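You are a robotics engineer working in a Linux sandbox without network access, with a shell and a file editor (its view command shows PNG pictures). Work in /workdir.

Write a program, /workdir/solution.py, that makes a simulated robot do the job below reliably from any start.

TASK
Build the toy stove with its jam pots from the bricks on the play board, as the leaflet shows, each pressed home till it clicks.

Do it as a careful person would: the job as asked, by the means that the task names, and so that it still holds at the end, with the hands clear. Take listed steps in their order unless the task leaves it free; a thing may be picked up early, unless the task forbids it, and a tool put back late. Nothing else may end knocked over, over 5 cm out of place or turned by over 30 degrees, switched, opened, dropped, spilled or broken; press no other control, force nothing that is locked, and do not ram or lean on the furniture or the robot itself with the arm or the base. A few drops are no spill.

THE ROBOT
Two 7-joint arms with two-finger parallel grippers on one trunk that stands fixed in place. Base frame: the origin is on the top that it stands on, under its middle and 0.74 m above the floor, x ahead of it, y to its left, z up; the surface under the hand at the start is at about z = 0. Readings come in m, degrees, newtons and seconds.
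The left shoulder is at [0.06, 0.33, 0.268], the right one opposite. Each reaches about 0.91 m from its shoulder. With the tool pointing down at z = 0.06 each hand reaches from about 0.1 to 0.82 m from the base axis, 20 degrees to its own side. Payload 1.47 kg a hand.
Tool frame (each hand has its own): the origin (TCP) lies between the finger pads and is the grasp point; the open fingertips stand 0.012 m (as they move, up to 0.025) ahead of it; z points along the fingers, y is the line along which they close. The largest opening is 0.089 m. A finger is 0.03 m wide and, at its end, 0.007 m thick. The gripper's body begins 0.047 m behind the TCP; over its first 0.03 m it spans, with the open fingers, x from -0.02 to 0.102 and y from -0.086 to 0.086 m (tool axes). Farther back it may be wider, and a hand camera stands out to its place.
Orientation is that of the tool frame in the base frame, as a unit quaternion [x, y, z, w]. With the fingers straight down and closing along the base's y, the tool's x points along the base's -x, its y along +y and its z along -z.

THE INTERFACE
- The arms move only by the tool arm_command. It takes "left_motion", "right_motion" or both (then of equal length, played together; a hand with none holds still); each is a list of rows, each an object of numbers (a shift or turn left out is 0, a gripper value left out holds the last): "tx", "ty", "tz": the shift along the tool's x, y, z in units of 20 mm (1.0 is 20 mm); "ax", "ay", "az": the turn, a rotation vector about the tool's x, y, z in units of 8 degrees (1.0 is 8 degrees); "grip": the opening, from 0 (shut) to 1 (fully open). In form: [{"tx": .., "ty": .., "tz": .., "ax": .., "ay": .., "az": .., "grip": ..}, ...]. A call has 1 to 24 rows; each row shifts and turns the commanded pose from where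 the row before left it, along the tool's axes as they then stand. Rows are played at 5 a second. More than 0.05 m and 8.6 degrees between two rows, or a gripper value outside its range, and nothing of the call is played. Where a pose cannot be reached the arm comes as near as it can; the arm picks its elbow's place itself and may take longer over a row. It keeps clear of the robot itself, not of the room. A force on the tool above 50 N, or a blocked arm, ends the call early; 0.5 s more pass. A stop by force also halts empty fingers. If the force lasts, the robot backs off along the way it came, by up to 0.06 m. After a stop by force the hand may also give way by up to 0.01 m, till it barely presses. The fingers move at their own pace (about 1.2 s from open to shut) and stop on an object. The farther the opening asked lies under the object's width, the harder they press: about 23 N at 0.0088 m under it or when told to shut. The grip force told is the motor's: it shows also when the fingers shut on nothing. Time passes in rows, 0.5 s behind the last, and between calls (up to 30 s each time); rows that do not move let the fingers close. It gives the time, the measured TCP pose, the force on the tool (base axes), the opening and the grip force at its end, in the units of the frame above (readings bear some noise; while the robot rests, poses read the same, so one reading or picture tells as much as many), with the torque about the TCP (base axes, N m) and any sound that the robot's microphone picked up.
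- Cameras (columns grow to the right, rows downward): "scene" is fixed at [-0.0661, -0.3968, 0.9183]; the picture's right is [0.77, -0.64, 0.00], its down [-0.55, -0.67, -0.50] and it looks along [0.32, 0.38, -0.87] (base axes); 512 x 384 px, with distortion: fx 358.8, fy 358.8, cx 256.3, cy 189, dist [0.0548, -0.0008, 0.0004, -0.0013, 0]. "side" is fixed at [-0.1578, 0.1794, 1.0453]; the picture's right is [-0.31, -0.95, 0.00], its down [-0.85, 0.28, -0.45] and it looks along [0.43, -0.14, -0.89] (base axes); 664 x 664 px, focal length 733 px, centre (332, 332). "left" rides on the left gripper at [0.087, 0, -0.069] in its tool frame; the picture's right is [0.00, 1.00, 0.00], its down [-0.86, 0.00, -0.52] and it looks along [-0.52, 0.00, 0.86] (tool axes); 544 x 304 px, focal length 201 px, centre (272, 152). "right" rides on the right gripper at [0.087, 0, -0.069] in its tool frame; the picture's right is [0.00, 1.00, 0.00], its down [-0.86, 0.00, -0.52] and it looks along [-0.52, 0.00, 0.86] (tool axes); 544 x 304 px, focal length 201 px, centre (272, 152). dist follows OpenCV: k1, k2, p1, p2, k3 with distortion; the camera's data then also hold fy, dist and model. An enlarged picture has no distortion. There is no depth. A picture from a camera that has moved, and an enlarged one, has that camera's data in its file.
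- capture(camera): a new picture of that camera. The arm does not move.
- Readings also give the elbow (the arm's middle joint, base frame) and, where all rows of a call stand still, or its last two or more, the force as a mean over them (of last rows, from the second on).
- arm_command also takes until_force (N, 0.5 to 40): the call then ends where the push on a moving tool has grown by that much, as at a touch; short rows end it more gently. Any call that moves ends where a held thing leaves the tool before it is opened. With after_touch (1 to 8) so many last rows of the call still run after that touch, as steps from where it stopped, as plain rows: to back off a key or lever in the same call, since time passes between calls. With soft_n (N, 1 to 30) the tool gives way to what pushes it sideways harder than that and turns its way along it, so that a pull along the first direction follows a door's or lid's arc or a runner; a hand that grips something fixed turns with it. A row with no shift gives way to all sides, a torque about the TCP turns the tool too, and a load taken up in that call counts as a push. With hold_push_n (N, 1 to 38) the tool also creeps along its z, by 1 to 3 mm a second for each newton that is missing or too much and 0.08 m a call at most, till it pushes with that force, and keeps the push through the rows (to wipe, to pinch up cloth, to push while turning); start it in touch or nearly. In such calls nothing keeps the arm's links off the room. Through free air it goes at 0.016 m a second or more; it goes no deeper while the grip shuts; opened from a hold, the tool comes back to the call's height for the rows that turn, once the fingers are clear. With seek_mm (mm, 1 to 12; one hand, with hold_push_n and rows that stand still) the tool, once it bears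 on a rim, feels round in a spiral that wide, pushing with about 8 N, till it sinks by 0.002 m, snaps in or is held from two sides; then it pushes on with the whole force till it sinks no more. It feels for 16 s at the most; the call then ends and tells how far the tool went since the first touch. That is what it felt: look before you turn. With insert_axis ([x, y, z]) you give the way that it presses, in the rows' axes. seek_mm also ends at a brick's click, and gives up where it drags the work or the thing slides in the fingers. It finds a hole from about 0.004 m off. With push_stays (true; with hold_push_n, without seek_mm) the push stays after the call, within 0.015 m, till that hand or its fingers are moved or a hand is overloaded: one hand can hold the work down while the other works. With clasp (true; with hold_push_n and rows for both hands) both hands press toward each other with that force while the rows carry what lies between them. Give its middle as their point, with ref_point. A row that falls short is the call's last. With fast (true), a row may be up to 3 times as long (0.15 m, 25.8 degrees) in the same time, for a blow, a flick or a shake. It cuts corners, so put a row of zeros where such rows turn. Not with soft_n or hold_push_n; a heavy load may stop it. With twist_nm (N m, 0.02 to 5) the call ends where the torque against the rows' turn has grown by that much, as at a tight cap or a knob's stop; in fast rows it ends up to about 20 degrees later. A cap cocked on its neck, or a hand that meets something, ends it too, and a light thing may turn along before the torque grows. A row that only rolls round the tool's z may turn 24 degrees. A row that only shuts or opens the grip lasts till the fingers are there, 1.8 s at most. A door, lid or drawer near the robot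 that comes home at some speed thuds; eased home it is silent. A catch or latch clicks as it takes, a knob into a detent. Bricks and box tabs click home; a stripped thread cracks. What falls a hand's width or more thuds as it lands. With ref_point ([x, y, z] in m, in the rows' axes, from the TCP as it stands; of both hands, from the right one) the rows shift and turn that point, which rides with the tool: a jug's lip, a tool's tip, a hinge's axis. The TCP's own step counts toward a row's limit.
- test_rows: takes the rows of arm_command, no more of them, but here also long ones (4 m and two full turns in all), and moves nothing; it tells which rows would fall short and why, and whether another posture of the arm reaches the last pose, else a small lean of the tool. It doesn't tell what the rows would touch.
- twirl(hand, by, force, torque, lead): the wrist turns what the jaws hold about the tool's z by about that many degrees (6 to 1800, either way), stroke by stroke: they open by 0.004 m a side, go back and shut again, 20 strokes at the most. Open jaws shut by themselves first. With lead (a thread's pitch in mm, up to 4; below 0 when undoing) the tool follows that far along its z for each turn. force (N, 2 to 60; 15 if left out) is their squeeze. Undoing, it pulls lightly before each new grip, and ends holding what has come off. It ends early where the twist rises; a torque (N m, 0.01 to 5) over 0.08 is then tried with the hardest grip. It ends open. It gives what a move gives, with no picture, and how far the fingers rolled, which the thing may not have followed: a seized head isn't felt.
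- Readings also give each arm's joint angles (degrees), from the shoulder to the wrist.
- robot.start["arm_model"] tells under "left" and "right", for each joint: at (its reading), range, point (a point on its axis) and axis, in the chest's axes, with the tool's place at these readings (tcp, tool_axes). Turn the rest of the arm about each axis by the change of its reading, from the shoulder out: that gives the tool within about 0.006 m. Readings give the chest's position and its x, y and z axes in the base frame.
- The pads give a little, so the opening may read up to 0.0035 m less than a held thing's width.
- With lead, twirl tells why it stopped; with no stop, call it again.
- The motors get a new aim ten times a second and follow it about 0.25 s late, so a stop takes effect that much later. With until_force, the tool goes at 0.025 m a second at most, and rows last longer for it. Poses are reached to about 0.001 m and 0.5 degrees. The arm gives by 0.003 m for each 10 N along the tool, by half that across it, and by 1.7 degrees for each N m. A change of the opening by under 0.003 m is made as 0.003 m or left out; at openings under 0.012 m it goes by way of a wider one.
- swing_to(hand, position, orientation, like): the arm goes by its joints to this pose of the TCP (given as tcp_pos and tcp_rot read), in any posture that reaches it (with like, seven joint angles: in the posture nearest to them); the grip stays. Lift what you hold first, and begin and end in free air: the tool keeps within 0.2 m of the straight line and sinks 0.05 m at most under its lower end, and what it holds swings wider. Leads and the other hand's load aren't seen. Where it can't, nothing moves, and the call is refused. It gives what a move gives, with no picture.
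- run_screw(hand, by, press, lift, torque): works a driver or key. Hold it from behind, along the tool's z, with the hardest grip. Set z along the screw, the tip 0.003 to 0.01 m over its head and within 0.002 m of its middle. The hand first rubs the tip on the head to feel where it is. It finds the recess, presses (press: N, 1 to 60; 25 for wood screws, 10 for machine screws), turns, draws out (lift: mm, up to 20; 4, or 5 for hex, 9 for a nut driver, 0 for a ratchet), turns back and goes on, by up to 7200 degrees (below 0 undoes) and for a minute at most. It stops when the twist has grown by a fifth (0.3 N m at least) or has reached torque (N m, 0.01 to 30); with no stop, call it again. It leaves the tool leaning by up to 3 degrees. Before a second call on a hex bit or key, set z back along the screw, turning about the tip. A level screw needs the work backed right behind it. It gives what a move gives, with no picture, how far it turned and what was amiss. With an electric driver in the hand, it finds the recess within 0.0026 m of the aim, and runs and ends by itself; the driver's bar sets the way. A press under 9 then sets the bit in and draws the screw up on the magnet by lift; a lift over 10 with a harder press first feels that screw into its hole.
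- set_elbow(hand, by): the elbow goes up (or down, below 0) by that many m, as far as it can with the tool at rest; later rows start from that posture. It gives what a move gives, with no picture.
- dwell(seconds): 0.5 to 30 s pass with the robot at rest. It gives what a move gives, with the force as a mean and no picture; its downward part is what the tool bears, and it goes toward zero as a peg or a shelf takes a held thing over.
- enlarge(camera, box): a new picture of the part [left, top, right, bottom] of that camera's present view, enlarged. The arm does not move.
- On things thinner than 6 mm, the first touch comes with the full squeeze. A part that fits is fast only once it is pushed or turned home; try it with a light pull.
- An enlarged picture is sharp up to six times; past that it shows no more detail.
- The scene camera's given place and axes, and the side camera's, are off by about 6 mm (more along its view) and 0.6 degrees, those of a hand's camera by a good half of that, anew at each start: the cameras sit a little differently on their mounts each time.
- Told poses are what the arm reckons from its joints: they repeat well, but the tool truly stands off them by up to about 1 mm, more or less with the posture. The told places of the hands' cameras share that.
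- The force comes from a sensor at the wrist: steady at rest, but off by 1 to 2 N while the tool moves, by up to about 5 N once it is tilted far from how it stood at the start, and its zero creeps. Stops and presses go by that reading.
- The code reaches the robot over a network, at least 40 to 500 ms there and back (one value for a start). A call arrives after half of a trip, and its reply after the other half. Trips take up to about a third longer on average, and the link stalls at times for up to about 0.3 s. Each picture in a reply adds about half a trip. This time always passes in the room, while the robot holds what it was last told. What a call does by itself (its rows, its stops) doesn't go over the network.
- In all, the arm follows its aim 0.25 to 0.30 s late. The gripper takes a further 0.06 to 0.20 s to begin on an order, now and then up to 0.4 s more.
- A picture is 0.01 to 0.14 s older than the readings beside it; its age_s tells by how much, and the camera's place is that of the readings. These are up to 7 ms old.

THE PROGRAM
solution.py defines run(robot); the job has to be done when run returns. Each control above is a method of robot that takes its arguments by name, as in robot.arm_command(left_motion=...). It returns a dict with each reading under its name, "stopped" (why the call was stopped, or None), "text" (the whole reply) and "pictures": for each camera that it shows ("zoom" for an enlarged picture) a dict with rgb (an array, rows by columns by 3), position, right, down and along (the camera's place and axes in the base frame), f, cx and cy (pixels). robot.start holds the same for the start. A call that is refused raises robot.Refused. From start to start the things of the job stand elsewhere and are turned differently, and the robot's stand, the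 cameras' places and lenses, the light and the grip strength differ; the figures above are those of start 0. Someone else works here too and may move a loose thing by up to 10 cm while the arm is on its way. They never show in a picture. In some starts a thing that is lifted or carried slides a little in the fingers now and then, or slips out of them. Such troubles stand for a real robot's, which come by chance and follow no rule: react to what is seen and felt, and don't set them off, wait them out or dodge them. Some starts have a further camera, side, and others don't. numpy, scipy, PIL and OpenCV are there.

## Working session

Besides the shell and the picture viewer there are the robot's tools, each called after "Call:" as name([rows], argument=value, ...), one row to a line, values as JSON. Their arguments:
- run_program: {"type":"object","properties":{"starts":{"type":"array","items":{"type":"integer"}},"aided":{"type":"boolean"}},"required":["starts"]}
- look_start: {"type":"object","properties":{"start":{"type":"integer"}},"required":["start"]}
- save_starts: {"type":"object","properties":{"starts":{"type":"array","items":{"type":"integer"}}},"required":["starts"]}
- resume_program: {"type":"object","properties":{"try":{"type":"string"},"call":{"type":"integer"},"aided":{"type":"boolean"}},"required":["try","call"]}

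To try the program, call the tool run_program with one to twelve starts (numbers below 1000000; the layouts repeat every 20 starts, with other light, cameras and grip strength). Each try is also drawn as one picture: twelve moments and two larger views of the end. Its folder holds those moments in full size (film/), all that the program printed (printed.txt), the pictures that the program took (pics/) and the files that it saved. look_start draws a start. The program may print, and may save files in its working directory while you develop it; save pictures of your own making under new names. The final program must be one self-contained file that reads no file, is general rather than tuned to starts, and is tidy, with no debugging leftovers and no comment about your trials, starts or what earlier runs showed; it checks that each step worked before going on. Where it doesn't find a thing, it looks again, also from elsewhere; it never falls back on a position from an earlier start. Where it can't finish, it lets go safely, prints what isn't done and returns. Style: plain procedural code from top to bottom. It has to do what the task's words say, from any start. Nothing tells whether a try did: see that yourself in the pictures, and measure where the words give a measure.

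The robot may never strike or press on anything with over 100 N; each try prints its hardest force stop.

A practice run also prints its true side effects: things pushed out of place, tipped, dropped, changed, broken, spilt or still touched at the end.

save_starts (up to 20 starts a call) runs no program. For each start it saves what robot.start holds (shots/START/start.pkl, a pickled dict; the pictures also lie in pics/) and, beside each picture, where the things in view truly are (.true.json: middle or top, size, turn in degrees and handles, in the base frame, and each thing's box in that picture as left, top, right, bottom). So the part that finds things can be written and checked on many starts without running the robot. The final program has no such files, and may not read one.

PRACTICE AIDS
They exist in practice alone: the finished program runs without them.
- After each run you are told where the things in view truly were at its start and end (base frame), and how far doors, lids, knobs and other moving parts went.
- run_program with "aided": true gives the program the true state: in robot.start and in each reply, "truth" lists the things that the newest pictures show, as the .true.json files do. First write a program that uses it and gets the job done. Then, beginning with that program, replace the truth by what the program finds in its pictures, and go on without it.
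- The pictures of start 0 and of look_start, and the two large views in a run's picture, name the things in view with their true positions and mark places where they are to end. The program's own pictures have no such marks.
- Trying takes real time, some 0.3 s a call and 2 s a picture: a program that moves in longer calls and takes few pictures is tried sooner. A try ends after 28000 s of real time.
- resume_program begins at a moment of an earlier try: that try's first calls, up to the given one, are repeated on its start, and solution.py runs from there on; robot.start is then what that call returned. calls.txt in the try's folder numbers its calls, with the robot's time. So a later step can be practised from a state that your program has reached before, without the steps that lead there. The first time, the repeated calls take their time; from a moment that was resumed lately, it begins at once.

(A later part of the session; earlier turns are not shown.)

```bash
cd /workdir && cat src/a_model.py src/b_fit.py src/c_room.py
```

```text
"""Build the toy stove with its jam pots from the loose bricks around the play board."""
from functools import lru_cache
from itertools import product

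import cv2
import numpy as np
from scipy import ndimage
from scipy.optimize import least_squares
from scipy.spatial.transform import Rotation

# ---------------------------------------------------------------- the bricks and the leaflet

PITCH, TALL, FLAT = 0.016, 0.0192, 0.0064
STUD_R, HOLE_R, STUD_H, PLAY, SEAM = 0.00464, 0.0029, 0.00425, 0.00025, 0.0004
WALL, TUBE_R, PIN_R = 0.0024, (0.0048, 0.0065), (0.003,)
BOARD = 0.006

# shape: studs along its x, studs along its y, height of the body, round or not
SHAPES = {
    "base plate": (8, 6, FLAT, False),
    "2x3 brick": (3, 2, TALL, False),
    "3x3 plate": (3, 3, FLAT, False),
    "1x6 brick": (6, 1, TALL, False),
    "1x2 brick": (2, 1, TALL, False),
    "round brick": (2, 2, TALL, True),
    "round plate": (2, 2, FLAT, True),
    "small round brick": (1, 1, TALL, True),
}

# The leaflet's steps: colour, shape, first column from the left, first row from the front,
# height above the base plate's top, and the turn of the brick's long side against the plate's.
HOB = 2 * TALL + FLAT
STEPS = (
    ("black", "2x3 brick", 3, 1, 0, 90),
    ("white", "2x3 brick", 1, 1, 0, 90),
    ("white", "2x3 brick", 5, 1, 0, 90),
    ("orange", "2x3 brick", 3, 1, TALL, 90),
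    ("white", "2x3 brick", 1, 1, TALL, 90),
    ("white", "2x3 brick", 5, 1, TALL, 90),
    ("grey", "3x3 plate", 1, 1, 2 * TALL, 0),
    ("grey", "3x3 plate", 4, 1, 2 * TALL, 0),
    ("white", "1x6 brick", 1, 3, HOB, 0),
    ("purple", "round brick", 1, 1, HOB, 0),
    ("blue", "round brick", 5, 1, HOB, 0),
    ("red", "round plate", 1, 1, HOB + TALL, 0),
    ("blue", "round brick", 5, 1, HOB + TALL, 0),
    ("yellow", "1x2 brick", 3, 3, HOB + TALL, 0),
    ("black", "round plate", 5, 1, HOB + 2 * TALL, 0),
    ("red", "small round brick", 7, 0, 0, 0),
)

# ---------------------------------------------------------------- poses, as 4 x 4 matrices


def pose(position=(0, 0, 0), turn=(0, 0, 0)):
    """The pose with this position and this rotation vector (radians)."""
    T = np.eye(4)
    T[:3, :3] = cv2.Rodrigues(np.array(turn, float))[0]
    T[:3, 3] = position
    return T


def spin(axis, degrees):
    return pose(turn=np.eye(3)["xyz".index(axis)] * np.radians(degrees))


def inverse(T):
    out = np.eye(4)
    out[:3, :3] = T[:3, :3].T
    out[:3, 3] = -T[:3, :3].T @ T[:3, 3]
    return out


def apply(T, points):
    return np.asarray(points) @ T[:3, :3].T + T[:3, 3]


def turn_of(T):
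    return Rotation.from_matrix(T[:3, :3]).as_rotvec()


def norm(v):
    return np.linalg.norm(v, axis=-1)


def wrap(degrees, period=360):
    return (degrees + period / 2) % period - period / 2


def heading(v):
    return np.degrees(np.arctan2(v[1], v[0]))


def tilt_of(T):
    return np.degrees(np.arccos(np.clip(T[2, 2], -1, 1)))


# ---------------------------------------------------------------- edge models
# A solid is (pose of its middle, half sizes, round or not). A brick's origin is the middle of its foot.


def half_size(shape):
    nx, ny, height, _ = SHAPES[shape]
    return np.array([nx * PITCH / 2 - PLAY, ny * PITCH / 2 - PLAY, height / 2])


def seat_of(step):
    """Where a step's brick belongs, in the base plate's axes."""
    _, shape, column, row, height, turn = step
    wide, deep = SHAPES[shape][1::-1] if turn else SHAPES[shape][:2]
    return pose(((column + wide / 2 - 4) * PITCH, (row + deep / 2 - 3) * PITCH, FLAT + height)) @ spin("z", turn)


def symmetry(shape):
    """The least turn, in degrees, that leaves a brick as it was."""
    nx, ny = SHAPES[shape][:2]
    return 180 if nx != ny else 90 if nx > 1 else 15


def middle_of(shape, T):
    return apply(T, (0, 0, SHAPES[shape][2] / 2))


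def stud_places(shape):
    nx, ny, height, _ = SHAPES[shape]
    return [np.array([(i - (nx - 1) / 2) * PITCH, (j - (ny - 1) / 2) * PITCH, height])
            for i in range(nx) for j in range(ny)]


def body_solid(shape, T):
    half = half_size(shape)
    return T @ pose((0, 0, half[2])), half, SHAPES[shape][3]


def solids_of(shape, T):
    stud = np.array([STUD_R, STUD_R, STUD_H / 2])
    return [body_solid(shape, T)] + [(T @ pose(p + (0, 0, STUD_H / 2)), stud, True) for p in stud_places(shape)]


def line_samples(a, b, step):
    a, b = np.array(a, float), np.array(b, float)
    count = max(2, int(norm(b - a) / step))
    points = a + (b - a) * ((np.arange(count) + 0.5) / count)[:, None]
    return np.hstack([points, np.tile((b - a) / norm(b - a), (count, 1))])


def circle_samples(centre, radius, step):
    count = max(12, 4 * int(np.pi * radius / step / 2))
    angle = (np.arange(count) + 0.5) * 2 * np.pi / count
    c, s, zero = np.cos(angle), np.sin(angle), np.zeros(count)
    return np.hstack([np.asarray(centre) + radius * np.stack([c, s, zero], 1), np.stack([-s, c, zero], 1)])


def edges_of(shape, eye, step):
    """Rows of (point, direction) on a brick's edges as seen from eye, all in the brick's axes."""
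    a, b, _ = half_size(shape)
    nx, ny, height, is_round = SHAPES[shape]
    foot = SEAM if eye[2] > 0 else 0

    def corners(inset, z):
        return [(x * (a - inset), y * (b - inset), z) for x, y in ((1, 1), (-1, 1), (-1, -1), (1, -1))]

    def ring(inset, z):
        if is_round:
            return [circle_samples((0, 0, z), a - inset, step)]
        return [line_samples(p, q, step) for p, q in zip(corners(inset, z), np.roll(corners(inset, z), 1, 0))]

    rows, uprights = ring(0, height) + ring(0, foot), corners(0, foot)
    if is_round:
        angles = np.arctan2(eye[1], eye[0]) + np.array([-1, 1]) * np.arccos(min(a / norm(eye[:2]), 1))
        uprights = [(a * np.cos(angle), a * np.sin(angle), foot) for angle in angles if norm(eye[:2]) > 1.05 * a]
    rows += [line_samples(p, (*p[:2], height), step) for p in uprights]
    for p in stud_places(shape):
        top = p + (0, 0, STUD_H)
        rows += [circle_samples(top, STUD_R, step), circle_samples(top, HOLE_R, step), circle_samples(p, STUD_R, step)]
    if eye[2] < 0:
        rows += ring(WALL, 0)
        for i, j in product(range(nx - 1), range(max(ny - 1, 1))):
            centre = ((i + 1 - nx / 2) * PITCH, (j + 1 - ny / 2) * PITCH * (ny > 1), 0)
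            rows += [circle_samples(centre, radius, step) for radius in (TUBE_R if ny > 1 else PIN_R)]
    return np.vstack(rows)


def hidden(points, eye, solids, skin=0.00015):
    """Which points cannot be seen from eye."""
    out = np.zeros(len(points), bool)
    for T, half, is_round in solids:
        start = (points - T[:3, 3]) @ T[:3, :3]
        way = (eye - points) @ T[:3, :3] + 1e-12
        half = half - skin
        t1, t2 = (-half - start) / way, (half - start) / way
        enter, leave = np.minimum(t1, t2), np.maximum(t1, t2)
        if is_round:
            a = way[:, 0] ** 2 + way[:, 1] ** 2
            b = start[:, 0] * way[:, 0] + start[:, 1] * way[:, 1]
            root = np.sqrt(np.maximum(b * b - a * (start[:, 0] ** 2 + start[:, 1] ** 2 - half[0] ** 2), 0))
            enter[:, 0], leave[:, 0] = (-b - root) / a, (-b + root) / a
        out |= np.maximum(enter.max(1), 0) < np.minimum(leave.min(1), 1)
    return out


def visible_edges(parts, T, eye, blockers, step):
    """The edge samples, in the model's axes, that show when a model of (shape, pose) parts stands at T."""
    eye = apply(inverse(T), eye)
    rows, solids = [], [(inverse(T) @ B, half, is_round) for B, half, is_round in blockers]
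    for shape, P in parts:
        own = edges_of(shape, apply(inverse(P), eye), step)
        rows.append(np.hstack([apply(P, own[:, :3]), own[:, 3:] @ P[:3, :3].T]))
        solids += solids_of(shape, P)
    rows = np.vstack(rows)
    for solid in sorted(solids, key=lambda solid: -solid[1].prod()):
        rows = rows[~hidden(rows[:, :3], eye, [solid])]
    return rows


# ---------------------------------------------------------------- fitting models to pictures


def camera_pose(picture):
    T = np.eye(4)
    T[:3, :3] = Rotation.from_matrix(np.array([picture[k] for k in ("right", "down", "along")]).T).as_matrix()
    T[:3, 3] = picture["position"]
    return T


def gradients(image):
    smooth = cv2.GaussianBlur(image, (0, 0), 0.9)
    return cv2.Scharr(smooth, cv2.CV_32F, 1, 0) / 32, cv2.Scharr(smooth, cv2.CV_32F, 0, 1) / 32


def make_view(picture, correction=np.eye(4)):
    """A picture with its camera's corrected pose, its field of edge directions, its gradients in linear light
    (which place an edge truly) and its tone: warmth, greenness and light."""
    told = camera_pose(picture)
    rgb = np.asarray(picture["rgb"], np.float32)
    gx, gy = gradients(np.sqrt(rgb + 6))
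    xx, yy, xy = (gx * gx).sum(2), (gy * gy).sum(2), (gx * gy).sum(2)
    grain = float(np.sqrt(np.percentile(xx + yy, 35))) + 0.004
    scale = (xx + yy) * 0.5 + 0.5 * cv2.GaussianBlur(xx + yy, (0, 0), 2.0) + (2.5 * grain) ** 2
    red, green, blue = np.log(cv2.GaussianBlur(rgb, (0, 0), 1.2) + 4).transpose(2, 0, 1)
    return {"T": told @ correction, "told": told, "f": picture["f"], "size": np.array(rgb.shape[1::-1]),
            "centre": np.array([picture["cx"], picture["cy"]]) - 0.5,
            "rgb": rgb,  #D
            "field": np.dstack([(xx - yy) / scale, 2 * xy / scale]), "gradients": gradients(((rgb + 6) / 100) ** 2.2),
            "clearness": (xx + yy) / (xx + yy + (3 * grain) ** 2), "strength": (xx + yy) ** 0.25,
            "tone": np.dstack([red - blue, green - (red + blue) / 2, green])}


def project(view, points):
    q = apply(inverse(view["T"]), points)
    return view["f"] * q[..., :2] / np.maximum(q[..., 2:], 1e-3) + view["centre"]


def in_picture(view, pixels, border=0):
    return ((pixels > border) & (pixels < view["size"] - 1 - border)).all(-1)


def on_level(view, pixels, z):
    """Where the rays through these pixels come down to height z."""
    flat = (np.asarray(pixels, float) - view["centre"]) / view["f"]
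    rays = np.concatenate([flat, np.ones(flat.shape[:-1] + (1,))], -1) @ view["T"][:3, :3].T
    return view["T"][:3, 3] + rays * (z - view["T"][2, 3]) / np.minimum(rays[..., 2:], -1e-3)


def pixel_size(view, point):
    return max(apply(inverse(view["T"]), point)[2], 0.04) / view["f"]


def sample(image, pixels):
    pixels = np.asarray(pixels, np.float32)
    return cv2.remap(image, pixels[..., 0], pixels[..., 1], cv2.INTER_LINEAR, borderMode=cv2.BORDER_CONSTANT)


def project_edges(view, rows, T):
    """Pixels of the edge samples and the edges' normals in the picture."""
    pixels = project(view, apply(T, rows[:, :3]))
    along = project(view, apply(T, rows[:, :3] + 1e-4 * rows[:, 3:6])) - pixels
    along /= norm(along)[:, None] + 1e-12
    return pixels, np.stack([-along[:, 1], along[:, 0]], 1)


def slide_search(view, rows, T, reach):
    """The best match of the edges when shifted by up to reach (m) across the view: its score and pose."""
    if len(rows) < 8:
        return 0.0, T
    pixels, normals = project_edges(view, rows, T)
    middle = apply(T, rows[:, :3].mean(0))
    size = pixel_size(view, middle)
    keep = in_picture(view, pixels, -reach / size)
    if keep.sum() < 8:
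        return 0.0, T
    cells, (nx, ny) = np.round(pixels[keep]).astype(int), normals[keep].T
    low, span = cells.min(0), int(reach / size) + 1
    width, height = cells.max(0) - low + 1
    template = np.zeros((height, width, 2), np.float32)
    np.add.at(template, (cells[:, 1] - low[1], cells[:, 0] - low[0]), np.stack([nx * nx - ny * ny, 2 * nx * ny], 1))
    shift = np.array([[1, 0, span - low[0]], [0, 1, span - low[1]]], float)
    window = cv2.warpAffine(view["field"], shift, (width + 2 * span, height + 2 * span), flags=cv2.INTER_NEAREST)
    scores = cv2.GaussianBlur(cv2.matchTemplate(window, template, cv2.TM_CCORR), (0, 0), max(0.7, 0.0003 / size))
    _, best, _, place = cv2.minMaxLoc(scores)
    moved = on_level(view, project(view, middle) + np.array(place) - span, middle[2])
    return best / keep.sum(), pose(moved - middle) @ T


def edge_offsets(view, pixels, normals, reach):
    """How far along its normal the picture's edge lies from each sample, and how clear that edge is (0 to 1)."""
    steps = np.arange(-np.ceil(2 * reach) - 1, np.ceil(2 * reach) + 2) / 2
    spots = pixels[:, None] + steps[None, :, None] * normals[:, None]
    gx, gy = (sample(gradient, spots) for gradient in view["gradients"])
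    nx, ny = normals[:, None, :1], normals[:, None, 1:]
    across, along = norm(gx * nx + gy * ny), norm(gy * nx - gx * ny)
    before, here, after = across[:, :-2], across[:, 1:-1], across[:, 2:]
    peaks = (here >= before) & (here > after) & (here > 1.5 * along[:, 1:-1])
    merit = peaks * sample(view["strength"], spots[:, 1:-1]) * np.exp(-(steps[1:-1] / reach) ** 2)
    pick = np.arange(len(pixels)), merit.argmax(1)
    bend = np.minimum(before[pick] - 2 * here[pick] + after[pick], -1e-12)
    offsets = steps[1:-1][pick[1]] + np.clip(0.25 * (before[pick] - after[pick]) / bend, -0.5, 0.5)
    clear = sample(view["clearness"], spots[:, 1:-1])[pick]
    return offsets, clear * peaks[pick] * in_picture(view, pixels, 3)


def refine(views, parts, T, blockers=(), prior=None, reach=0.0012):
    """Fit a model's pose to the edges in the views. prior is (pose, spread of shift and turn in the model's axes).
    Gives the pose and the share of the model's edges that the pictures bear out."""
    anchor, spread = prior or (T, (0.02, 0.02, 0.02, 0.5, 0.5, 0.5))
    stiff = 1 / np.array(spread) ** 2
    for stage in (1.0, 0.6, 0.35):
        models = []
        for view in views:
            size = pixel_size(view, T[:3, 3])
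            step = float(np.clip(3 * size, 0.0008, 0.002))
            models.append((view, visible_edges(parts, T, view["T"][:3, 3], blockers, step), size))
        for _ in range(4):
            off = inverse(T) @ anchor
            A, b = np.diag(stiff), stiff * np.concatenate([off[:3, 3], turn_of(off)])
            good, count = 0.0, 1e-9
            for view, rows, size in models:
                if len(rows) == 0:
                    continue
                window = max(stage * reach / size, 1.5)
                pixels, normals = project_edges(view, rows, T)
                offsets, clear = edge_offsets(view, pixels, normals, window)
                M = inverse(view["T"]) @ T
                q = apply(M, rows[:, :3])
                pull = np.column_stack([normals, -(normals * q[:, :2]).sum(1) / q[:, 2]]) * view["f"] / q[:, 2:]
                pull = pull @ M[:3, :3]
                J = np.hstack([pull, np.cross(rows[:, :3], pull)])
                weight = clear / (1 + (2.5 * offsets / window) ** 2) * (size / 0.0006) ** 2
                A += J.T @ (weight[:, None] * J)
                b += J.T @ (weight * offsets)
                good += (clear * (np.abs(offsets) < max(1.0, 0.0004 / size))).sum()
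                count += in_picture(view, pixels, 3).sum()
            change = np.linalg.solve(A, b)
            T = T @ pose(change[:3], change[3:])
    return T, good / count


# ---------------------------------------------------------------- the gripper and the room round it

HANDS = {"left": 1, "right": -1}
OPENING = 0.0889
FINGER = ((0.0, 0.018, 0.007), (0.018, 0.039, 0.0115), (0.039, 0.053, 0.017), (0.053, 0.08, 0.041))
FINGER_HALF = 0.015
HOUSING = (((-0.021, 0, -0.08), (0.021, 0.05, -0.047)), ((-0.045, 0, -0.295), (0.045, 0.045, -0.077)),
           ((-0.06, 0, -0.13), (-0.035, 0.025, -0.078)), ((0.04, 0, -0.13), (0.105, 0.02, -0.058)))
LEAFLET_LEAN = 0.3
CELL = 0.004
CORNER = np.array([-0.05, -0.9])
CELLS = CORNER + CELL * np.dstack(np.mgrid[:225, :470])


def tip_reach(width):
    """How far the fingertips stand ahead of the TCP at this opening."""
    return np.sqrt(0.055 ** 2 - (width / 2 - 0.009) ** 2) - 0.03


def gripper_boxes(closed, opened):
    """Low and high corners, in the tool's axes, of what the gripper's +y half sweeps between two openings."""
    tip = tip_reach(closed)
    fingers = [((-FINGER_HALF, closed / 2, tip - end), (FINGER_HALF, opened / 2 + thick, tip - begin))
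               for begin, end, thick in FINGER]
    return np.array(fingers + list(HOUSING))


def finger_solids(tool, width):
    boxes = gripper_boxes(width, width)[:len(FINGER)]
    return [(tool @ pose((low + high) / 2 * (1, side, 1)), (high - low) / 2 + 0.0006, False)
            for low, high in boxes for side in (1, -1)]


@lru_cache
def surface_points(shape):
    """Points all over a brick, 2 to 3 mm apart."""
    points = []
    for T, half, is_round in solids_of(shape, np.eye(4)):
        lattice = np.stack(np.meshgrid(*[np.linspace(-1, 1, int(2 * h / 0.0028) + 2) for h in half]), -1).reshape(-1, 3)
        lattice = lattice[np.abs(lattice).max(1) == 1]
        if is_round:
            lattice[:, :2] /= np.maximum(norm(lattice[:, :2]), 1)[:, None]
        points.append(apply(T, lattice * half))
    return np.vstack(points)


def built_parts(job):
    return [(shape, job["plate"] @ seat) for shape, seat in job["model"]]


def model_top(job):
    return max(T[2, 3] + SHAPES[shape][2] for shape, T in built_parts(job)) + STUD_H


def all_parts(job, skip=()):
    return built_parts(job) + [(brick["shape"], brick["T"]) for brick in job["loose"]
                               if not any(brick is other for other in skip)]


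def obstacle_points(job, near, skip=()):
    """Points on the model and on the loose bricks near a place."""
    return np.vstack([np.zeros((0, 3))] + [apply(T, surface_points(shape)) for shape, T in all_parts(job, skip)
                                           if norm(T[:2, 3] - near[:2]) < 0.2])


def cell_value(grid, points):
    index = np.round((np.asarray(points)[..., :2] - CORNER) / CELL).astype(int)
    return grid[np.clip(index[..., 0], 0, grid.shape[0] - 1), np.clip(index[..., 1], 0, grid.shape[1] - 1)]


def gap_to_points(tool, boxes, points):
    x, y, z = tool[:3, :3].T @ (points - tool[:3, 3]).T
    y, gap = np.abs(y), 0.02
    for low, high in boxes:
        near = (z > low[2] - gap) & (z < high[2] + gap) & (y > low[1] - gap) & (y < high[1] + gap)
        local = np.column_stack([x[near], y[near], z[near]])
        gap = norm(np.maximum(np.maximum(low - local, local - high), 0)).min(initial=gap)
    return gap


def points_on(tool, boxes, layers):
    shares = np.stack(np.meshgrid((0, 0.5, 1), (0, 0.5, 1), np.linspace(0, 1, layers)), -1).reshape(-1, 3)
    points = (boxes[:, None, 0] + shares * (boxes[:, None, 1] - boxes[:, None, 0])).reshape(-1, 3)
    return apply(tool, np.vstack([points, points * (1, -1, 1)]))


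def lowest_of(tool, boxes):
    return points_on(tool, boxes, 2)[:, 2].min()


def gap_to_tall_things(job, tool, boxes):
    """What stands behind the board is the leaflet, which leans back."""
    points = points_on(tool, boxes, 5)
    points[:, 0] -= LEAFLET_LEAN * points[:, 2] * (points[:, 0] > job["centre"][0] + 0.15)
    return cell_value(job["room"], points).min()


def gap_to_floor(job, tool, boxes):
    points = points_on(tool, boxes[:1], 2)
    return (points[:, 2] - cell_value(job["floor"], points)).min()


def robot_solids(job, extra):
    """The arms' feet and the camera post."""
    discs = [(job["shoulder"][hand], 0.06) for hand in HANDS] + [((0, 0), 0.05), ((0.045, 0), 0.025)]
    return [(pose((*centre, 0.14)), np.array([radius + extra, radius + extra, 0.15]), True) for centre, radius in discs]


def disc(radius):
    size = 2 * int(round(radius)) + 1
    return cv2.getStructuringElement(cv2.MORPH_ELLIPSE, (size, size))


def footprints(job):
    """The cells under the model and under the loose bricks."""
    mask = np.zeros(CELLS.shape[:2], np.uint8)
    for shape, T in all_parts(job):
        outline = np.int32(np.round((apply(T, surface_points(shape))[:, :2] - CORNER) / CELL))[:, ::-1]
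        cv2.fillConvexPoly(mask, cv2.convexHull(np.ascontiguousarray(outline)), 1)
    return mask > 0


def update_room(job):
    """Work out the floor's height and the distance to the nearest tall thing from all that was seen so far.
    Each cell is judged by the views that look down on it most steeply. Things at the sides may have a rim that
    overhangs."""
    labels, count = ndimage.label(cv2.morphologyEx(np.uint8(job["board"]), cv2.MORPH_OPEN, disc(2)))
    board = np.zeros(labels.shape, np.uint8)
    if count:
        largest = labels == 1 + np.bincount(labels.ravel())[1:].argmax()
        cv2.fillConvexPoly(board, cv2.convexHull(cv2.findNonZero(np.uint8(largest))), 1)
    job["floor"] = BOARD * cv2.dilate(board, disc(1))
    covered = np.uint8((job["slant of bare"] > job["slant of seen"] + 0.25) & ~footprints(job) & (board == 0))
    core = cv2.morphologyEx(covered, cv2.MORPH_OPEN, disc(0.034 / CELL))
    tall = (cv2.dilate(core, disc(0.016 / CELL)) & cv2.morphologyEx(covered, cv2.MORPH_OPEN, disc(0.01 / CELL))) > 0
    tall = cv2.dilate(np.uint8(tall), np.ones((1, 9), np.uint8)) > 0
    for T, half, _ in robot_solids(job, 0):
        tall |= norm(CELLS - T[:2, 3]) < half[0]
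    job["room"] = ndimage.distance_transform_edt(~tall) * CELL
```

```bash
cd /workdir && cat src/d_arm.py src/e_look.py
```

```text
# ---------------------------------------------------------------- moving the arms

WRIST = 0.247
INNER = 0.245
LOOKOUT = 0.25
PARKED = 0.34
ROW_KEYS = ("tx", "ty", "tz", "ax", "ay", "az")


def tool_pose(job, hand):
    return pose(job["read"][hand + "_tcp_pos"], Rotation.from_quat(job["read"][hand + "_tcp_rot"]).as_rotvec())


def width_of(job, hand):
    return job["read"][hand + "_gripper_width"]


def downward(position, yaw, lean=(0, 0, 0)):
    """The tool pointing down, its camera looking along the heading yaw, then leant by a rotation vector."""
    return pose(position, lean) @ spin("z", yaw) @ spin("y", 180)


def yaw_and_lean(tool):
    axis = np.cross((0, 0, -1), tool[:3, 2])
    lean = axis * np.arccos(np.clip(-tool[2, 2], -1, 1)) / (norm(axis) + 1e-12)
    return heading(-(pose(turn=-lean) @ tool)[:3, 0]), lean


def wrist_offset(job, hand, tool):
    return (tool[:3, 3] - WRIST * tool[:3, 2])[:2] - job["shoulder"][hand]


def wrist_roll(job, hand, tool):
    """About where the last joint stands for this pose: from 0 at one of its stops to 360 at the other."""
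    return (yaw_and_lean(tool)[0] - heading(wrist_offset(job, hand, tool))) % 360


def strain(job, hand, tool, inner=0.195):
    """How awkward a pose is for the arm; infinite where it is out of reach or the camera post is in the arm's way."""
    shoulder, offset = job["shoulder"][hand], wrist_offset(job, hand, tool)
    radius, roll = norm(offset), abs(wrist_roll(job, hand, tool) - 180)
    from_post = norm(shoulder + offset * np.clip(-shoulder @ offset / (radius ** 2 + 1e-9), 0, 1))
    if not inner <= radius <= 0.76 or roll > 158 or from_post < 0.105:
        return np.inf
    return 40 * max(0.25 - radius, 0) + 3 * max(radius - 0.42, 0) + max(roll - 115, 0) / 25 + 30 * max(0.16 - from_post, 0)


def row_between(a, b):
    step = inverse(a) @ b
    return dict(zip(ROW_KEYS, [*map(float, step[:3, 3] / 0.02), *map(float, np.degrees(turn_of(step)) / 8)]))


def subdivide(poses, step, degrees=8.3):
    """The same way in steps no longer than these."""
    out = [poses[0]]
    for a, b in zip(poses, poses[1:]):
        shift, turn = b[:3, 3] - a[:3, 3], turn_of(inverse(a) @ b)
        count = int(max(norm(shift) / step, np.degrees(norm(turn)) / degrees)) + 1
        out += [pose(shift * k / count) @ a @ pose(turn=turn * k / count) for k in range(1, count + 1)]
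    return out


def command(job, hand, rows, **options):
    job["read"] = job["robot"].arm_command(**{hand + "_motion": rows}, **options)
    for line in job["read"]["text"].splitlines():
        if line.startswith("heard:"):
            job["heard"] += [sound.strip() for sound in line[len("heard:"):].split(",")]
    trace(job, hand, len(rows), options)  #D
    return job["read"]["stopped"] is None


def move(job, hand, poses, step=0.048, width=None, **options):
    """Take the tool through these poses and let it settle; false if something stopped it."""
    poses = subdivide([tool_pose(job, hand)] + poses, step)
    rows = [row_between(a, b) for a, b in zip(poses, poses[1:])] + [{}]
    if width is not None:
        rows[0]["grip"] = min(width / OPENING, 1.0)
    return all(command(job, hand, rows[k:k + 24], **options) for k in range(0, len(rows), 24))


def set_width(job, hand, width):
    command(job, hand, [{"grip": min(width / OPENING, 1.0)}])


def arrived(job, hand, goal):
    off = inverse(goal) @ tool_pose(job, hand)
    return norm(off[:3, 3]) < 0.008 and norm(turn_of(off)) < np.radians(4)


def reachable(job, hand, poses):
    poses = [tool_pose(job, hand)] + poses
    rows = [row_between(a, b) for a, b in zip(poses, poses[1:])]
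    try:
        text = job["robot"].test_rows(**{hand + "_motion": rows})["text"]
    except job["robot"].Refused:
        return False
    if "fall short" in text: log(job, "  test_rows:", re.sub(r"(, \d+)+", "..", text)[:200])  #D
    return "fall short" not in text


def pushed_out(job, hand, position):
    offset = position[:2] - job["shoulder"][hand]
    return np.array([*(job["shoulder"][hand] + offset * max(INNER / norm(offset), 1)), position[2]])


def crossing(job, hand, start, goal):
    """Poses from start to goal that keep off the shoulder and never roll the wrist past its stops."""
    joint = 180 + job["roll sense"][hand] * job["read"][hand + "_joint angles"][6]
    rolls = joint + wrap(wrist_roll(job, hand, start) - joint), wrist_roll(job, hand, goal)
    leans = yaw_and_lean(start)[1], yaw_and_lean(goal)[1]
    count = int(max(norm(goal[:3, 3] - start[:3, 3]) / 0.07, abs(rolls[1] - rolls[0]) / 32,
                    norm(leans[1] - leans[0]) / 0.3)) + 1
    poses = []
    for share in np.arange(1, count) / count:
        position = pushed_out(job, hand, start[:3, 3] + share * (goal[:3, 3] - start[:3, 3]))
        lean = leans[0] + share * (leans[1] - leans[0])
        bearing = heading(wrist_offset(job, hand, downward(position, 0, lean)))
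        poses.append(downward(position, bearing + rolls[0] + share * (rolls[1] - rolls[0]), lean))
    return poses + [goal]


def other_hand(hand):
    return "left" if hand == "right" else "right"


def gap_to_other_arm(job, hand, tool):
    other = other_hand(hand)
    wrist, palm = apply(tool_pose(job, other), [(0, 0, -WRIST), (0, 0, -0.07)])
    shoulder, elbow = np.array([*job["shoulder"][other], job["read"]["chest position"][2]]), np.array(job["read"][other + "_elbow"])
    points, gaps = points_on(tool, gripper_boxes(OPENING, OPENING), 5), []
    for a, b, radius in ((shoulder, elbow, 0.07), (elbow, wrist, 0.065), (wrist, palm, 0.1)):
        share = np.clip((points - a) @ (b - a) / norm(b - a) ** 2, 0, 1)
        gaps.append(norm(points - a - share[:, None] * (b - a)).min() - radius)
    return min(gaps)


def clear_of_other_arm(job, hand, poses):
    gaps = [gap_to_other_arm(job, hand, tool) for tool in subdivide(poses, 0.03, 20)]
    if min(gaps) < 0.04: log(job, "  other arm gap %.0f" % (1000 * min(gaps)))  #D
    return min(gaps) > min(0.015, gaps[0] - 0.005)


def sweep(job, hand, goal, width=None):
    """Go to a pose in the open air above the board."""
    start = tool_pose(job, hand)
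    poses = crossing(job, hand, start, goal)
    return (clear_of_other_arm(job, hand, [start] + poses) and reachable(job, hand, poses)
            and move(job, hand, poses, width=width) and arrived(job, hand, goal))


def raised(tool, height):
    """The pose drawn back along the tool, or straight up if it leans far, till it is that high."""
    way = -tool[:3, 2] if tool[2, 2] < -0.9 else np.array([0, 0, 1]) - 0.5 * tool[:3, 2]
    return pose(way / way[2] * max(height - tool[2, 3], 0)) @ tool


def in_the_open(job, hand, tool):
    """The nearest pose at which the hand can turn freely."""
    radius = norm(CELLS - job["shoulder"][hand])
    cells = CELLS[(job["room"] > 0.125) & (radius > INNER) & (radius < 0.7) & (job["slant of seen"] < 1.3)]
    shift = cells[norm(cells - tool[:2, 3]).argmin()] - tool[:2, 3] if len(cells) else np.zeros(2)
    return pose((*shift, 0)) @ tool if norm(shift) > CELL else tool


def way_is_clear(job, poses, boxes, load):
    """Whether the gripper and its load (a hold, or None) touch nothing on this way."""
    poses = subdivide(poses, 0.015, 10)
    allowed = min(0.012, *(gap_to_tall_things(job, poses[k], boxes) - CELL for k in (0, -1)))
    if any(gap_to_tall_things(job, tool, boxes) < allowed for tool in poses):
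        return False
    bricks = np.vstack([apply(T, surface_points(shape)) for shape, T in all_parts(job)])[::5]
    if load:
        points = apply(load["H"], surface_points(load["shape"]))
        reach = np.abs(points[:, 1]).max()
        boxes = np.vstack([boxes, [[(points[:, 0].min(), 0, points[:, 2].min()),
                                    (points[:, 0].max(), reach, points[:, 2].max())]]])
    allowed = min(0.012, *(gap_to_points(poses[k], boxes, bricks) - 0.001 for k in (0, -1)))
    return all(gap_to_points(tool, boxes, bricks) >= allowed for tool in poses)


def plan_way(job, hand, goal, width, load=None, beyond=()):
    """A clear way that the arm can go: up, out into the open, across, in and down. None if there is none.
    The poses beyond the goal must be within reach, too."""
    start, boxes = tool_pose(job, hand), gripper_boxes(min(width, width_of(job, hand)), max(width, width_of(job, hand)))
    tests = 0
    for height in np.linspace(max(0.09, model_top(job) + 0.045), 0.22, 4):
        up, over = raised(start, height), raised(goal, height)
        out, back = in_the_open(job, hand, up), in_the_open(job, hand, over)
        choices = [[up] + crossing(job, hand, up, over), [up, out] + crossing(job, hand, out, back) + [over]]
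        for way in choices:
            way = way + [goal]
            way = [b for a, b in zip([start] + way, way) if not np.allclose(a, b, atol=1e-5)] or [goal]
            if tests < 3 and way_is_clear(job, [start] + way, boxes, load) and clear_of_other_arm(job, hand, [start] + way):
                tests += 1
                if reachable(job, hand, way + list(beyond)):
                    return way
    return None


def travel(job, hand, goal, width=None, load=None, beyond=()):
    way = plan_way(job, hand, goal, width or width_of(job, hand), load, beyond)
    if way is None: log(job, "  no way to", fmt(goal))  #D
    return way is not None and move(job, hand, way, width=width) and arrived(job, hand, goal)


def parking_pose(job, hand, y):
    position = pushed_out(job, hand, np.array([0.3, y, LOOKOUT]))
    return downward(position, heading(position[:2] - job["shoulder"][hand]) + 180)


def park(job, hand):
    goal = job["parking"].get(hand)
    if goal is not None and norm(goal[:3, 3] - tool_pose(job, hand)[:3, 3]) > 0.04:
        travel(job, hand, goal)


def take_turn(job, hand):
    """Get the other hand out of this one's way."""
    park(job, other_hand(hand))
    job["busy"] = hand


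# ---------------------------------------------------------------- looking

UNSURE_HEIGHTS = np.arange(-5, 6) * 0.003


def look(job, hand, point=None, span=None):
    """A view from a hand's camera: all of it, or enlarged to a height of span (m) round a point."""
    if point is None:
        picture = job["robot"].capture(camera=hand)["pictures"][hand]
    else:
        lens = dict(job["lens"][hand], T=tool_pose(job, hand) @ job["mount"][hand] @ job["correction"][hand])
        half = lens["size"] / 2 * np.clip(span / pixel_size(lens, point) / lens["size"][1], 1 / 6, 1)
        middle = np.clip(project(lens, point), half, lens["size"] - half)
        box = [float(v) for v in (*(middle - half), *(middle + half))]
        picture = job["robot"].enlarge(camera=hand, box=box)["pictures"]["zoom"]
    view = make_view(picture, job["correction"][hand])
    view["fingers"] = finger_solids(tool_pose(job, hand), width_of(job, hand))
    view["hand"] = hand
    keep(job, view)  #D
    return view


def pixel_grid(view):
    return np.dstack(np.meshgrid(*map(np.arange, view["size"])))


def silhouette(view, solids):
    mask = np.zeros(view["size"][::-1], np.uint8)
    angles = np.arange(24) * np.pi / 12
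    for T, half, is_round in solids:
        ring = np.column_stack([np.cos(angles), np.sin(angles)]) if is_round else [(1, 1), (1, -1), (-1, 1), (-1, -1)]
        points = apply(T, np.array([(x, y, z) for x, y in ring for z in (-1, 1)]) * half)
        if (apply(inverse(view["T"]), points)[:, 2] > 0.005).all():
            cv2.fillConvexPoly(mask, cv2.convexHull(np.int32(np.round(project(view, points)))), 1)
    return mask


def learn_tones(job, view):
    """The board's tone, from round the base plate, and the table's, for this camera."""
    places = on_level(view, pixel_grid(view), BOARD)
    outside = (np.abs(apply(inverse(job["plate"]), places)[..., :2]) - half_size("base plate")[:2]).max(-1)
    board = np.median(view["tone"][(outside > 0.015) & (outside < 0.07) & (places[..., 0] > job["plate"][0, 3])], 0)
    warm = (view["tone"][..., 0] > board[0] + 0.5) & (view["tone"][..., 2] > board[2] - 0.7) & (outside < 0.35)
    job["tones"][view["hand"]] = board, np.median(view["tone"][warm], 0) if warm.any() else board + (0.7, 0.03, 0)


def bare_ground(job, view):
    """The pixels that show the board, and those that show the board or the table."""
    board, table = job["tones"][view["hand"]]
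    warmth, greenness, light = (view["tone"] - board).transpose(2, 0, 1)
    warmth = warmth / (table[0] - board[0])
    plain = (np.abs(greenness - np.clip(warmth, 0, 1) * (table[1] - board[1])) < 0.075) & (light > -1.15)
    on_board, on_table = plain & (np.abs(warmth) < 0.2), plain & (warmth > 0.72) & (warmth < 1.4)
    seam = cv2.dilate(np.uint8(on_board), disc(3)) & cv2.dilate(np.uint8(on_table), disc(3))
    return on_board, cv2.medianBlur(np.uint8(on_board | on_table | (plain & (seam > 0))), 3) > 0


def search(view, parts, guesses, reach, blockers=()):
    """The poses that the guesses slide to, with their weight of evidence, the best first."""
    found = []
    for T in guesses:
        rows = visible_edges(parts, T, view["T"][:3, 3], blockers, 0.0012)
        score, T = slide_search(view, rows, T, reach)
        found.append(((score - 0.2) * np.sqrt(len(rows)), T))
    return sorted(found, key=lambda entry: -entry[0])


def outline_error(job, view, T, blockers):
    """The share of the base plate's area by which its green disagrees with this pose. Glare may pale it."""
    inside = silhouette(view, [body_solid("base plate", T)])
    covered = silhouette(view, [body_solid(shape, T @ seat) for shape, seat in job["model"][1:]] + list(blockers))
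    near = silhouette(view, [(T, half_size("base plate") + (0.03, 0.03, 0), False)])
    margin = disc(0.004 / pixel_size(view, T[:3, 3]))
    counted = (near > 0) & (cv2.dilate(covered, margin) == 0)
    within, beyond = counted & (cv2.erode(inside, margin) > 0), counted & (cv2.dilate(inside, margin) == 0)
    if not within.any() or not beyond.any():
        return 1.0
    warmth, greenness, _ = (view["tone"] - np.percentile(view["tone"][beyond], 35, axis=0)).transpose(2, 0, 1)
    return ((greenness < 0.03)[within].sum() + ((greenness > 0.2) & (warmth < 0.7))[beyond].sum()) / within.sum()


def nearer_and_farther(view, T, heights):
    """The pose moved along the line of sight by each of these heights."""
    way = view["T"][:3, 3] - T[:3, 3]
    return [pose(way / way[2] * height) @ T for height in heights]


def fit_plate(job, view, guess, reach, turns=(0,), heights=(0,), blockers=()):
    """The pose of the base plate, with all that is built on it, near a guess; None if it isn't there.
    The studs give the grid, and the outline helps to tell which of its places is the right one."""
    model, blockers = job["model"], view["fingers"] + list(blockers)
    T = search(view, model, [guess @ spin("z", turn) for turn in turns], reach, blockers)[0][1]
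    T = search(view, model, nearer_and_farther(view, T, heights), 0.006, blockers)[0][1]
    places, fits = [T], []
    if outline_error(job, view, T, blockers) > 0.03:
        quarter = -90 * np.sign(wrap(heading(T[:3, 0]) - heading(guess[:3, 0])))
        others = [T @ pose((i * PITCH, j * PITCH, 0)) @ spin("z", turn) for turn in sorted({0, quarter}, key=abs)
                  for i in (0, -1, 1, -2, 2) for j in (0, -1, 1, -2, 2)][1:]
        places += sorted(others, key=lambda place: outline_error(job, view, place, blockers))[:2]
    for T in places:
        if len(turns) > 1 or norm(T[:3, 3] - guess[:3, 3]) > 0.003:
            T = search(view, model, [T @ spin("z", turn) for turn in (-3, -1.5, 0, 1.5, 3)], 0.005, blockers)[0][1]
        T, quality = refine([view], model, T, blockers, (T, (0.01, 0.01, 0.004, 0.02, 0.02, 0.1)))
        unmoved = norm(T[:3, 3] - guess[:3, 3]) < 0.004
        fits.append((quality - outline_error(job, view, T, blockers) + 0.05 * unmoved, T))
        log(job, "  plate", fmt(T), "q %.2f outline %.3f" % (quality, quality - fits[-1][0] + 0.05 * unmoved))  #D
    merit, T = max(fits, key=lambda fit: fit[0])
    return T if merit > 0.48 and outline_error(job, view, T, blockers) < 0.15 else None


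def spot_plate(job, hand):
    """Look for the base plate anywhere in this hand's view."""
    wide = look(job, hand)
    greenness = wide["tone"][..., 1]
    mask = np.uint8(greenness > np.median(greenness) + 0.11) & (1 - silhouette(wide, wide["fingers"]))
    labels, count = ndimage.label(cv2.dilate(cv2.morphologyEx(mask, cv2.MORPH_OPEN, disc(1)), disc(3)))
    patches = []
    for label in range(1, count + 1):
        pixels = np.argwhere((labels == label) & (mask > 0))[:, ::-1]
        middle, sides, _ = cv2.minAreaRect(np.float32(on_level(wide, pixels, BOARD + FLAT)[:, :2]))
        patches.append((abs(max(sides) - 8 * PITCH) + abs(min(sides) - 6 * PITCH), middle))
    for misfit, middle in sorted(patches)[:3]:
        if misfit < 0.09 and norm(middle) < 0.7:
            guess = pose((*middle, BOARD)) @ spin("z", heading(job["plate"][:3, 0]))
            view = look(job, hand, guess[:3, 3] + (0, 0, 0.02), 0.2)
            T = fit_plate(job, view, guess, 0.035, range(-45, 46, 3), UNSURE_HEIGHTS, held_solids(job, hand))
            if T is not None:
                job["plate"] = level_pose(T, BOARD)
                if hand not in job["tones"]:
                    learn_tones(job, wide)
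                return True
    return False


def held_solids(job, hand):
    hold = job["held"].get(hand)
    return solids_of(hold["shape"], tool_pose(job, hand) @ hold["H"]) if hold else []


def find_plate(job, hand):
    """Bring the base plate's pose up to date. It is loose: if it has been moved, look for it from higher up."""
    view = look(job, hand, job["plate"][:3, 3] + (0, 0, 0.02), 0.16)
    T = fit_plate(job, view, job["plate"], 0.012, blockers=held_solids(job, hand))
    if T is not None:
        job["plate"] = level_pose(T, BOARD)
        return True
    for shift, roll in ((0, 180), (0.04, 100), (0.04, 260), (0.12, 180)):
        place = pushed_out(job, hand, np.array([*job["plate"][:2, 3] + (shift, 0), LOOKOUT]))
        tool = downward(place, heading(place[:2] - job["shoulder"][hand]) + roll)
        if travel(job, hand, tool, load=job["held"].get(hand)) and spot_plate(job, hand):
            return True
    return False


def level_pose(T, z):
    return pose((*T[:2, 3], z)) @ spin("z", heading(T[:3, 0]))


def calibrate(job, hand):
    """Find how the hand's camera really sits, from views of the base plate at several turns of the wrist."""
    sightings, plate = [], job["plate"]
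    bearing = heading(plate[:2, 3] - job["shoulder"][hand])
    rolls = (290, 220, 140, 70) if wrist_roll(job, hand, tool_pose(job, hand)) > 180 else (70, 140, 220, 290)
    for roll, height in zip(rolls, (0.17, 0.12, 0.12, 0.17)):
        position = (downward((*plate[:2, 3], height), bearing + roll) @ pose((-0.02, 0, 0)))[:3, 3]
        if sweep(job, hand, downward(pushed_out(job, hand, position), bearing + roll)):
            view = look(job, hand, plate[:3, 3], 0.16)
            T = fit_plate(job, view, plate, 0.015, heights=UNSURE_HEIGHTS)
            if T is not None:
                sightings.append((view["told"], inverse(view["T"]) @ T))
    corners = half_size("base plate") * [(1, 1, 2), (1, -1, 2), (-1, 1, 2), (-1, -1, 2)]

    def errors(x):
        truth = apply(pose((x[6], x[7], 0)) @ plate @ spin("z", x[8]), corners)
        misses = [apply(told @ pose(x[:3], x[3:6]) @ seen, corners) - truth for told, seen in sightings]
        return np.concatenate([np.ravel(misses), 0.05 * x[:3], 0.03 * x[3:6]])

    if len(sightings) < 3:
        return False
    x = least_squares(errors, np.zeros(9), x_scale=[0.001] * 3 + [0.01] * 3 + [0.001, 0.001, 1]).x
    log(job, "calibration", hand, fmt(pose(x[:3], x[3:6])), "worst %.2f" % (1000 * np.abs(errors(x)[:-6]).max()))  #D
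    if np.abs(errors(x)[:-6]).max() > 0.002:
        return False
    job["correction"][hand] = pose(x[:3], x[3:6])
    job["plate"] = pose((x[6], x[7], 0)) @ plate @ spin("z", x[8])
    return True


def map_view(job, view, on_board, bare):
    """Enter what a whole view shows of the table into the map."""
    eye = view["T"][:3, 3]
    points = np.dstack([CELLS, np.full(CELLS.shape[:2], BOARD / 2)])
    pixels, slant = project(view, points), norm(CELLS - eye[:2]) / eye[2]
    seen = in_picture(view, pixels, 1) & (slant < 2.2)
    seen &= sample(cv2.dilate(silhouette(view, view["fingers"]), disc(5)), pixels) == 0
    seen[seen] = ~hidden(points[seen], eye, robot_solids(job, 0.006))
    job["slant of seen"] = np.where(seen, np.minimum(job["slant of seen"], slant), job["slant of seen"])
    free = seen & (sample(np.float32(bare), pixels) > 0.5)
    job["slant of bare"] = np.where(free, np.minimum(job["slant of bare"], slant), job["slant of bare"])
    job["board"] |= seen & (slant < 1.2) & (sample(np.float32(on_board), pixels) > 0.5)
    return seen, free
```

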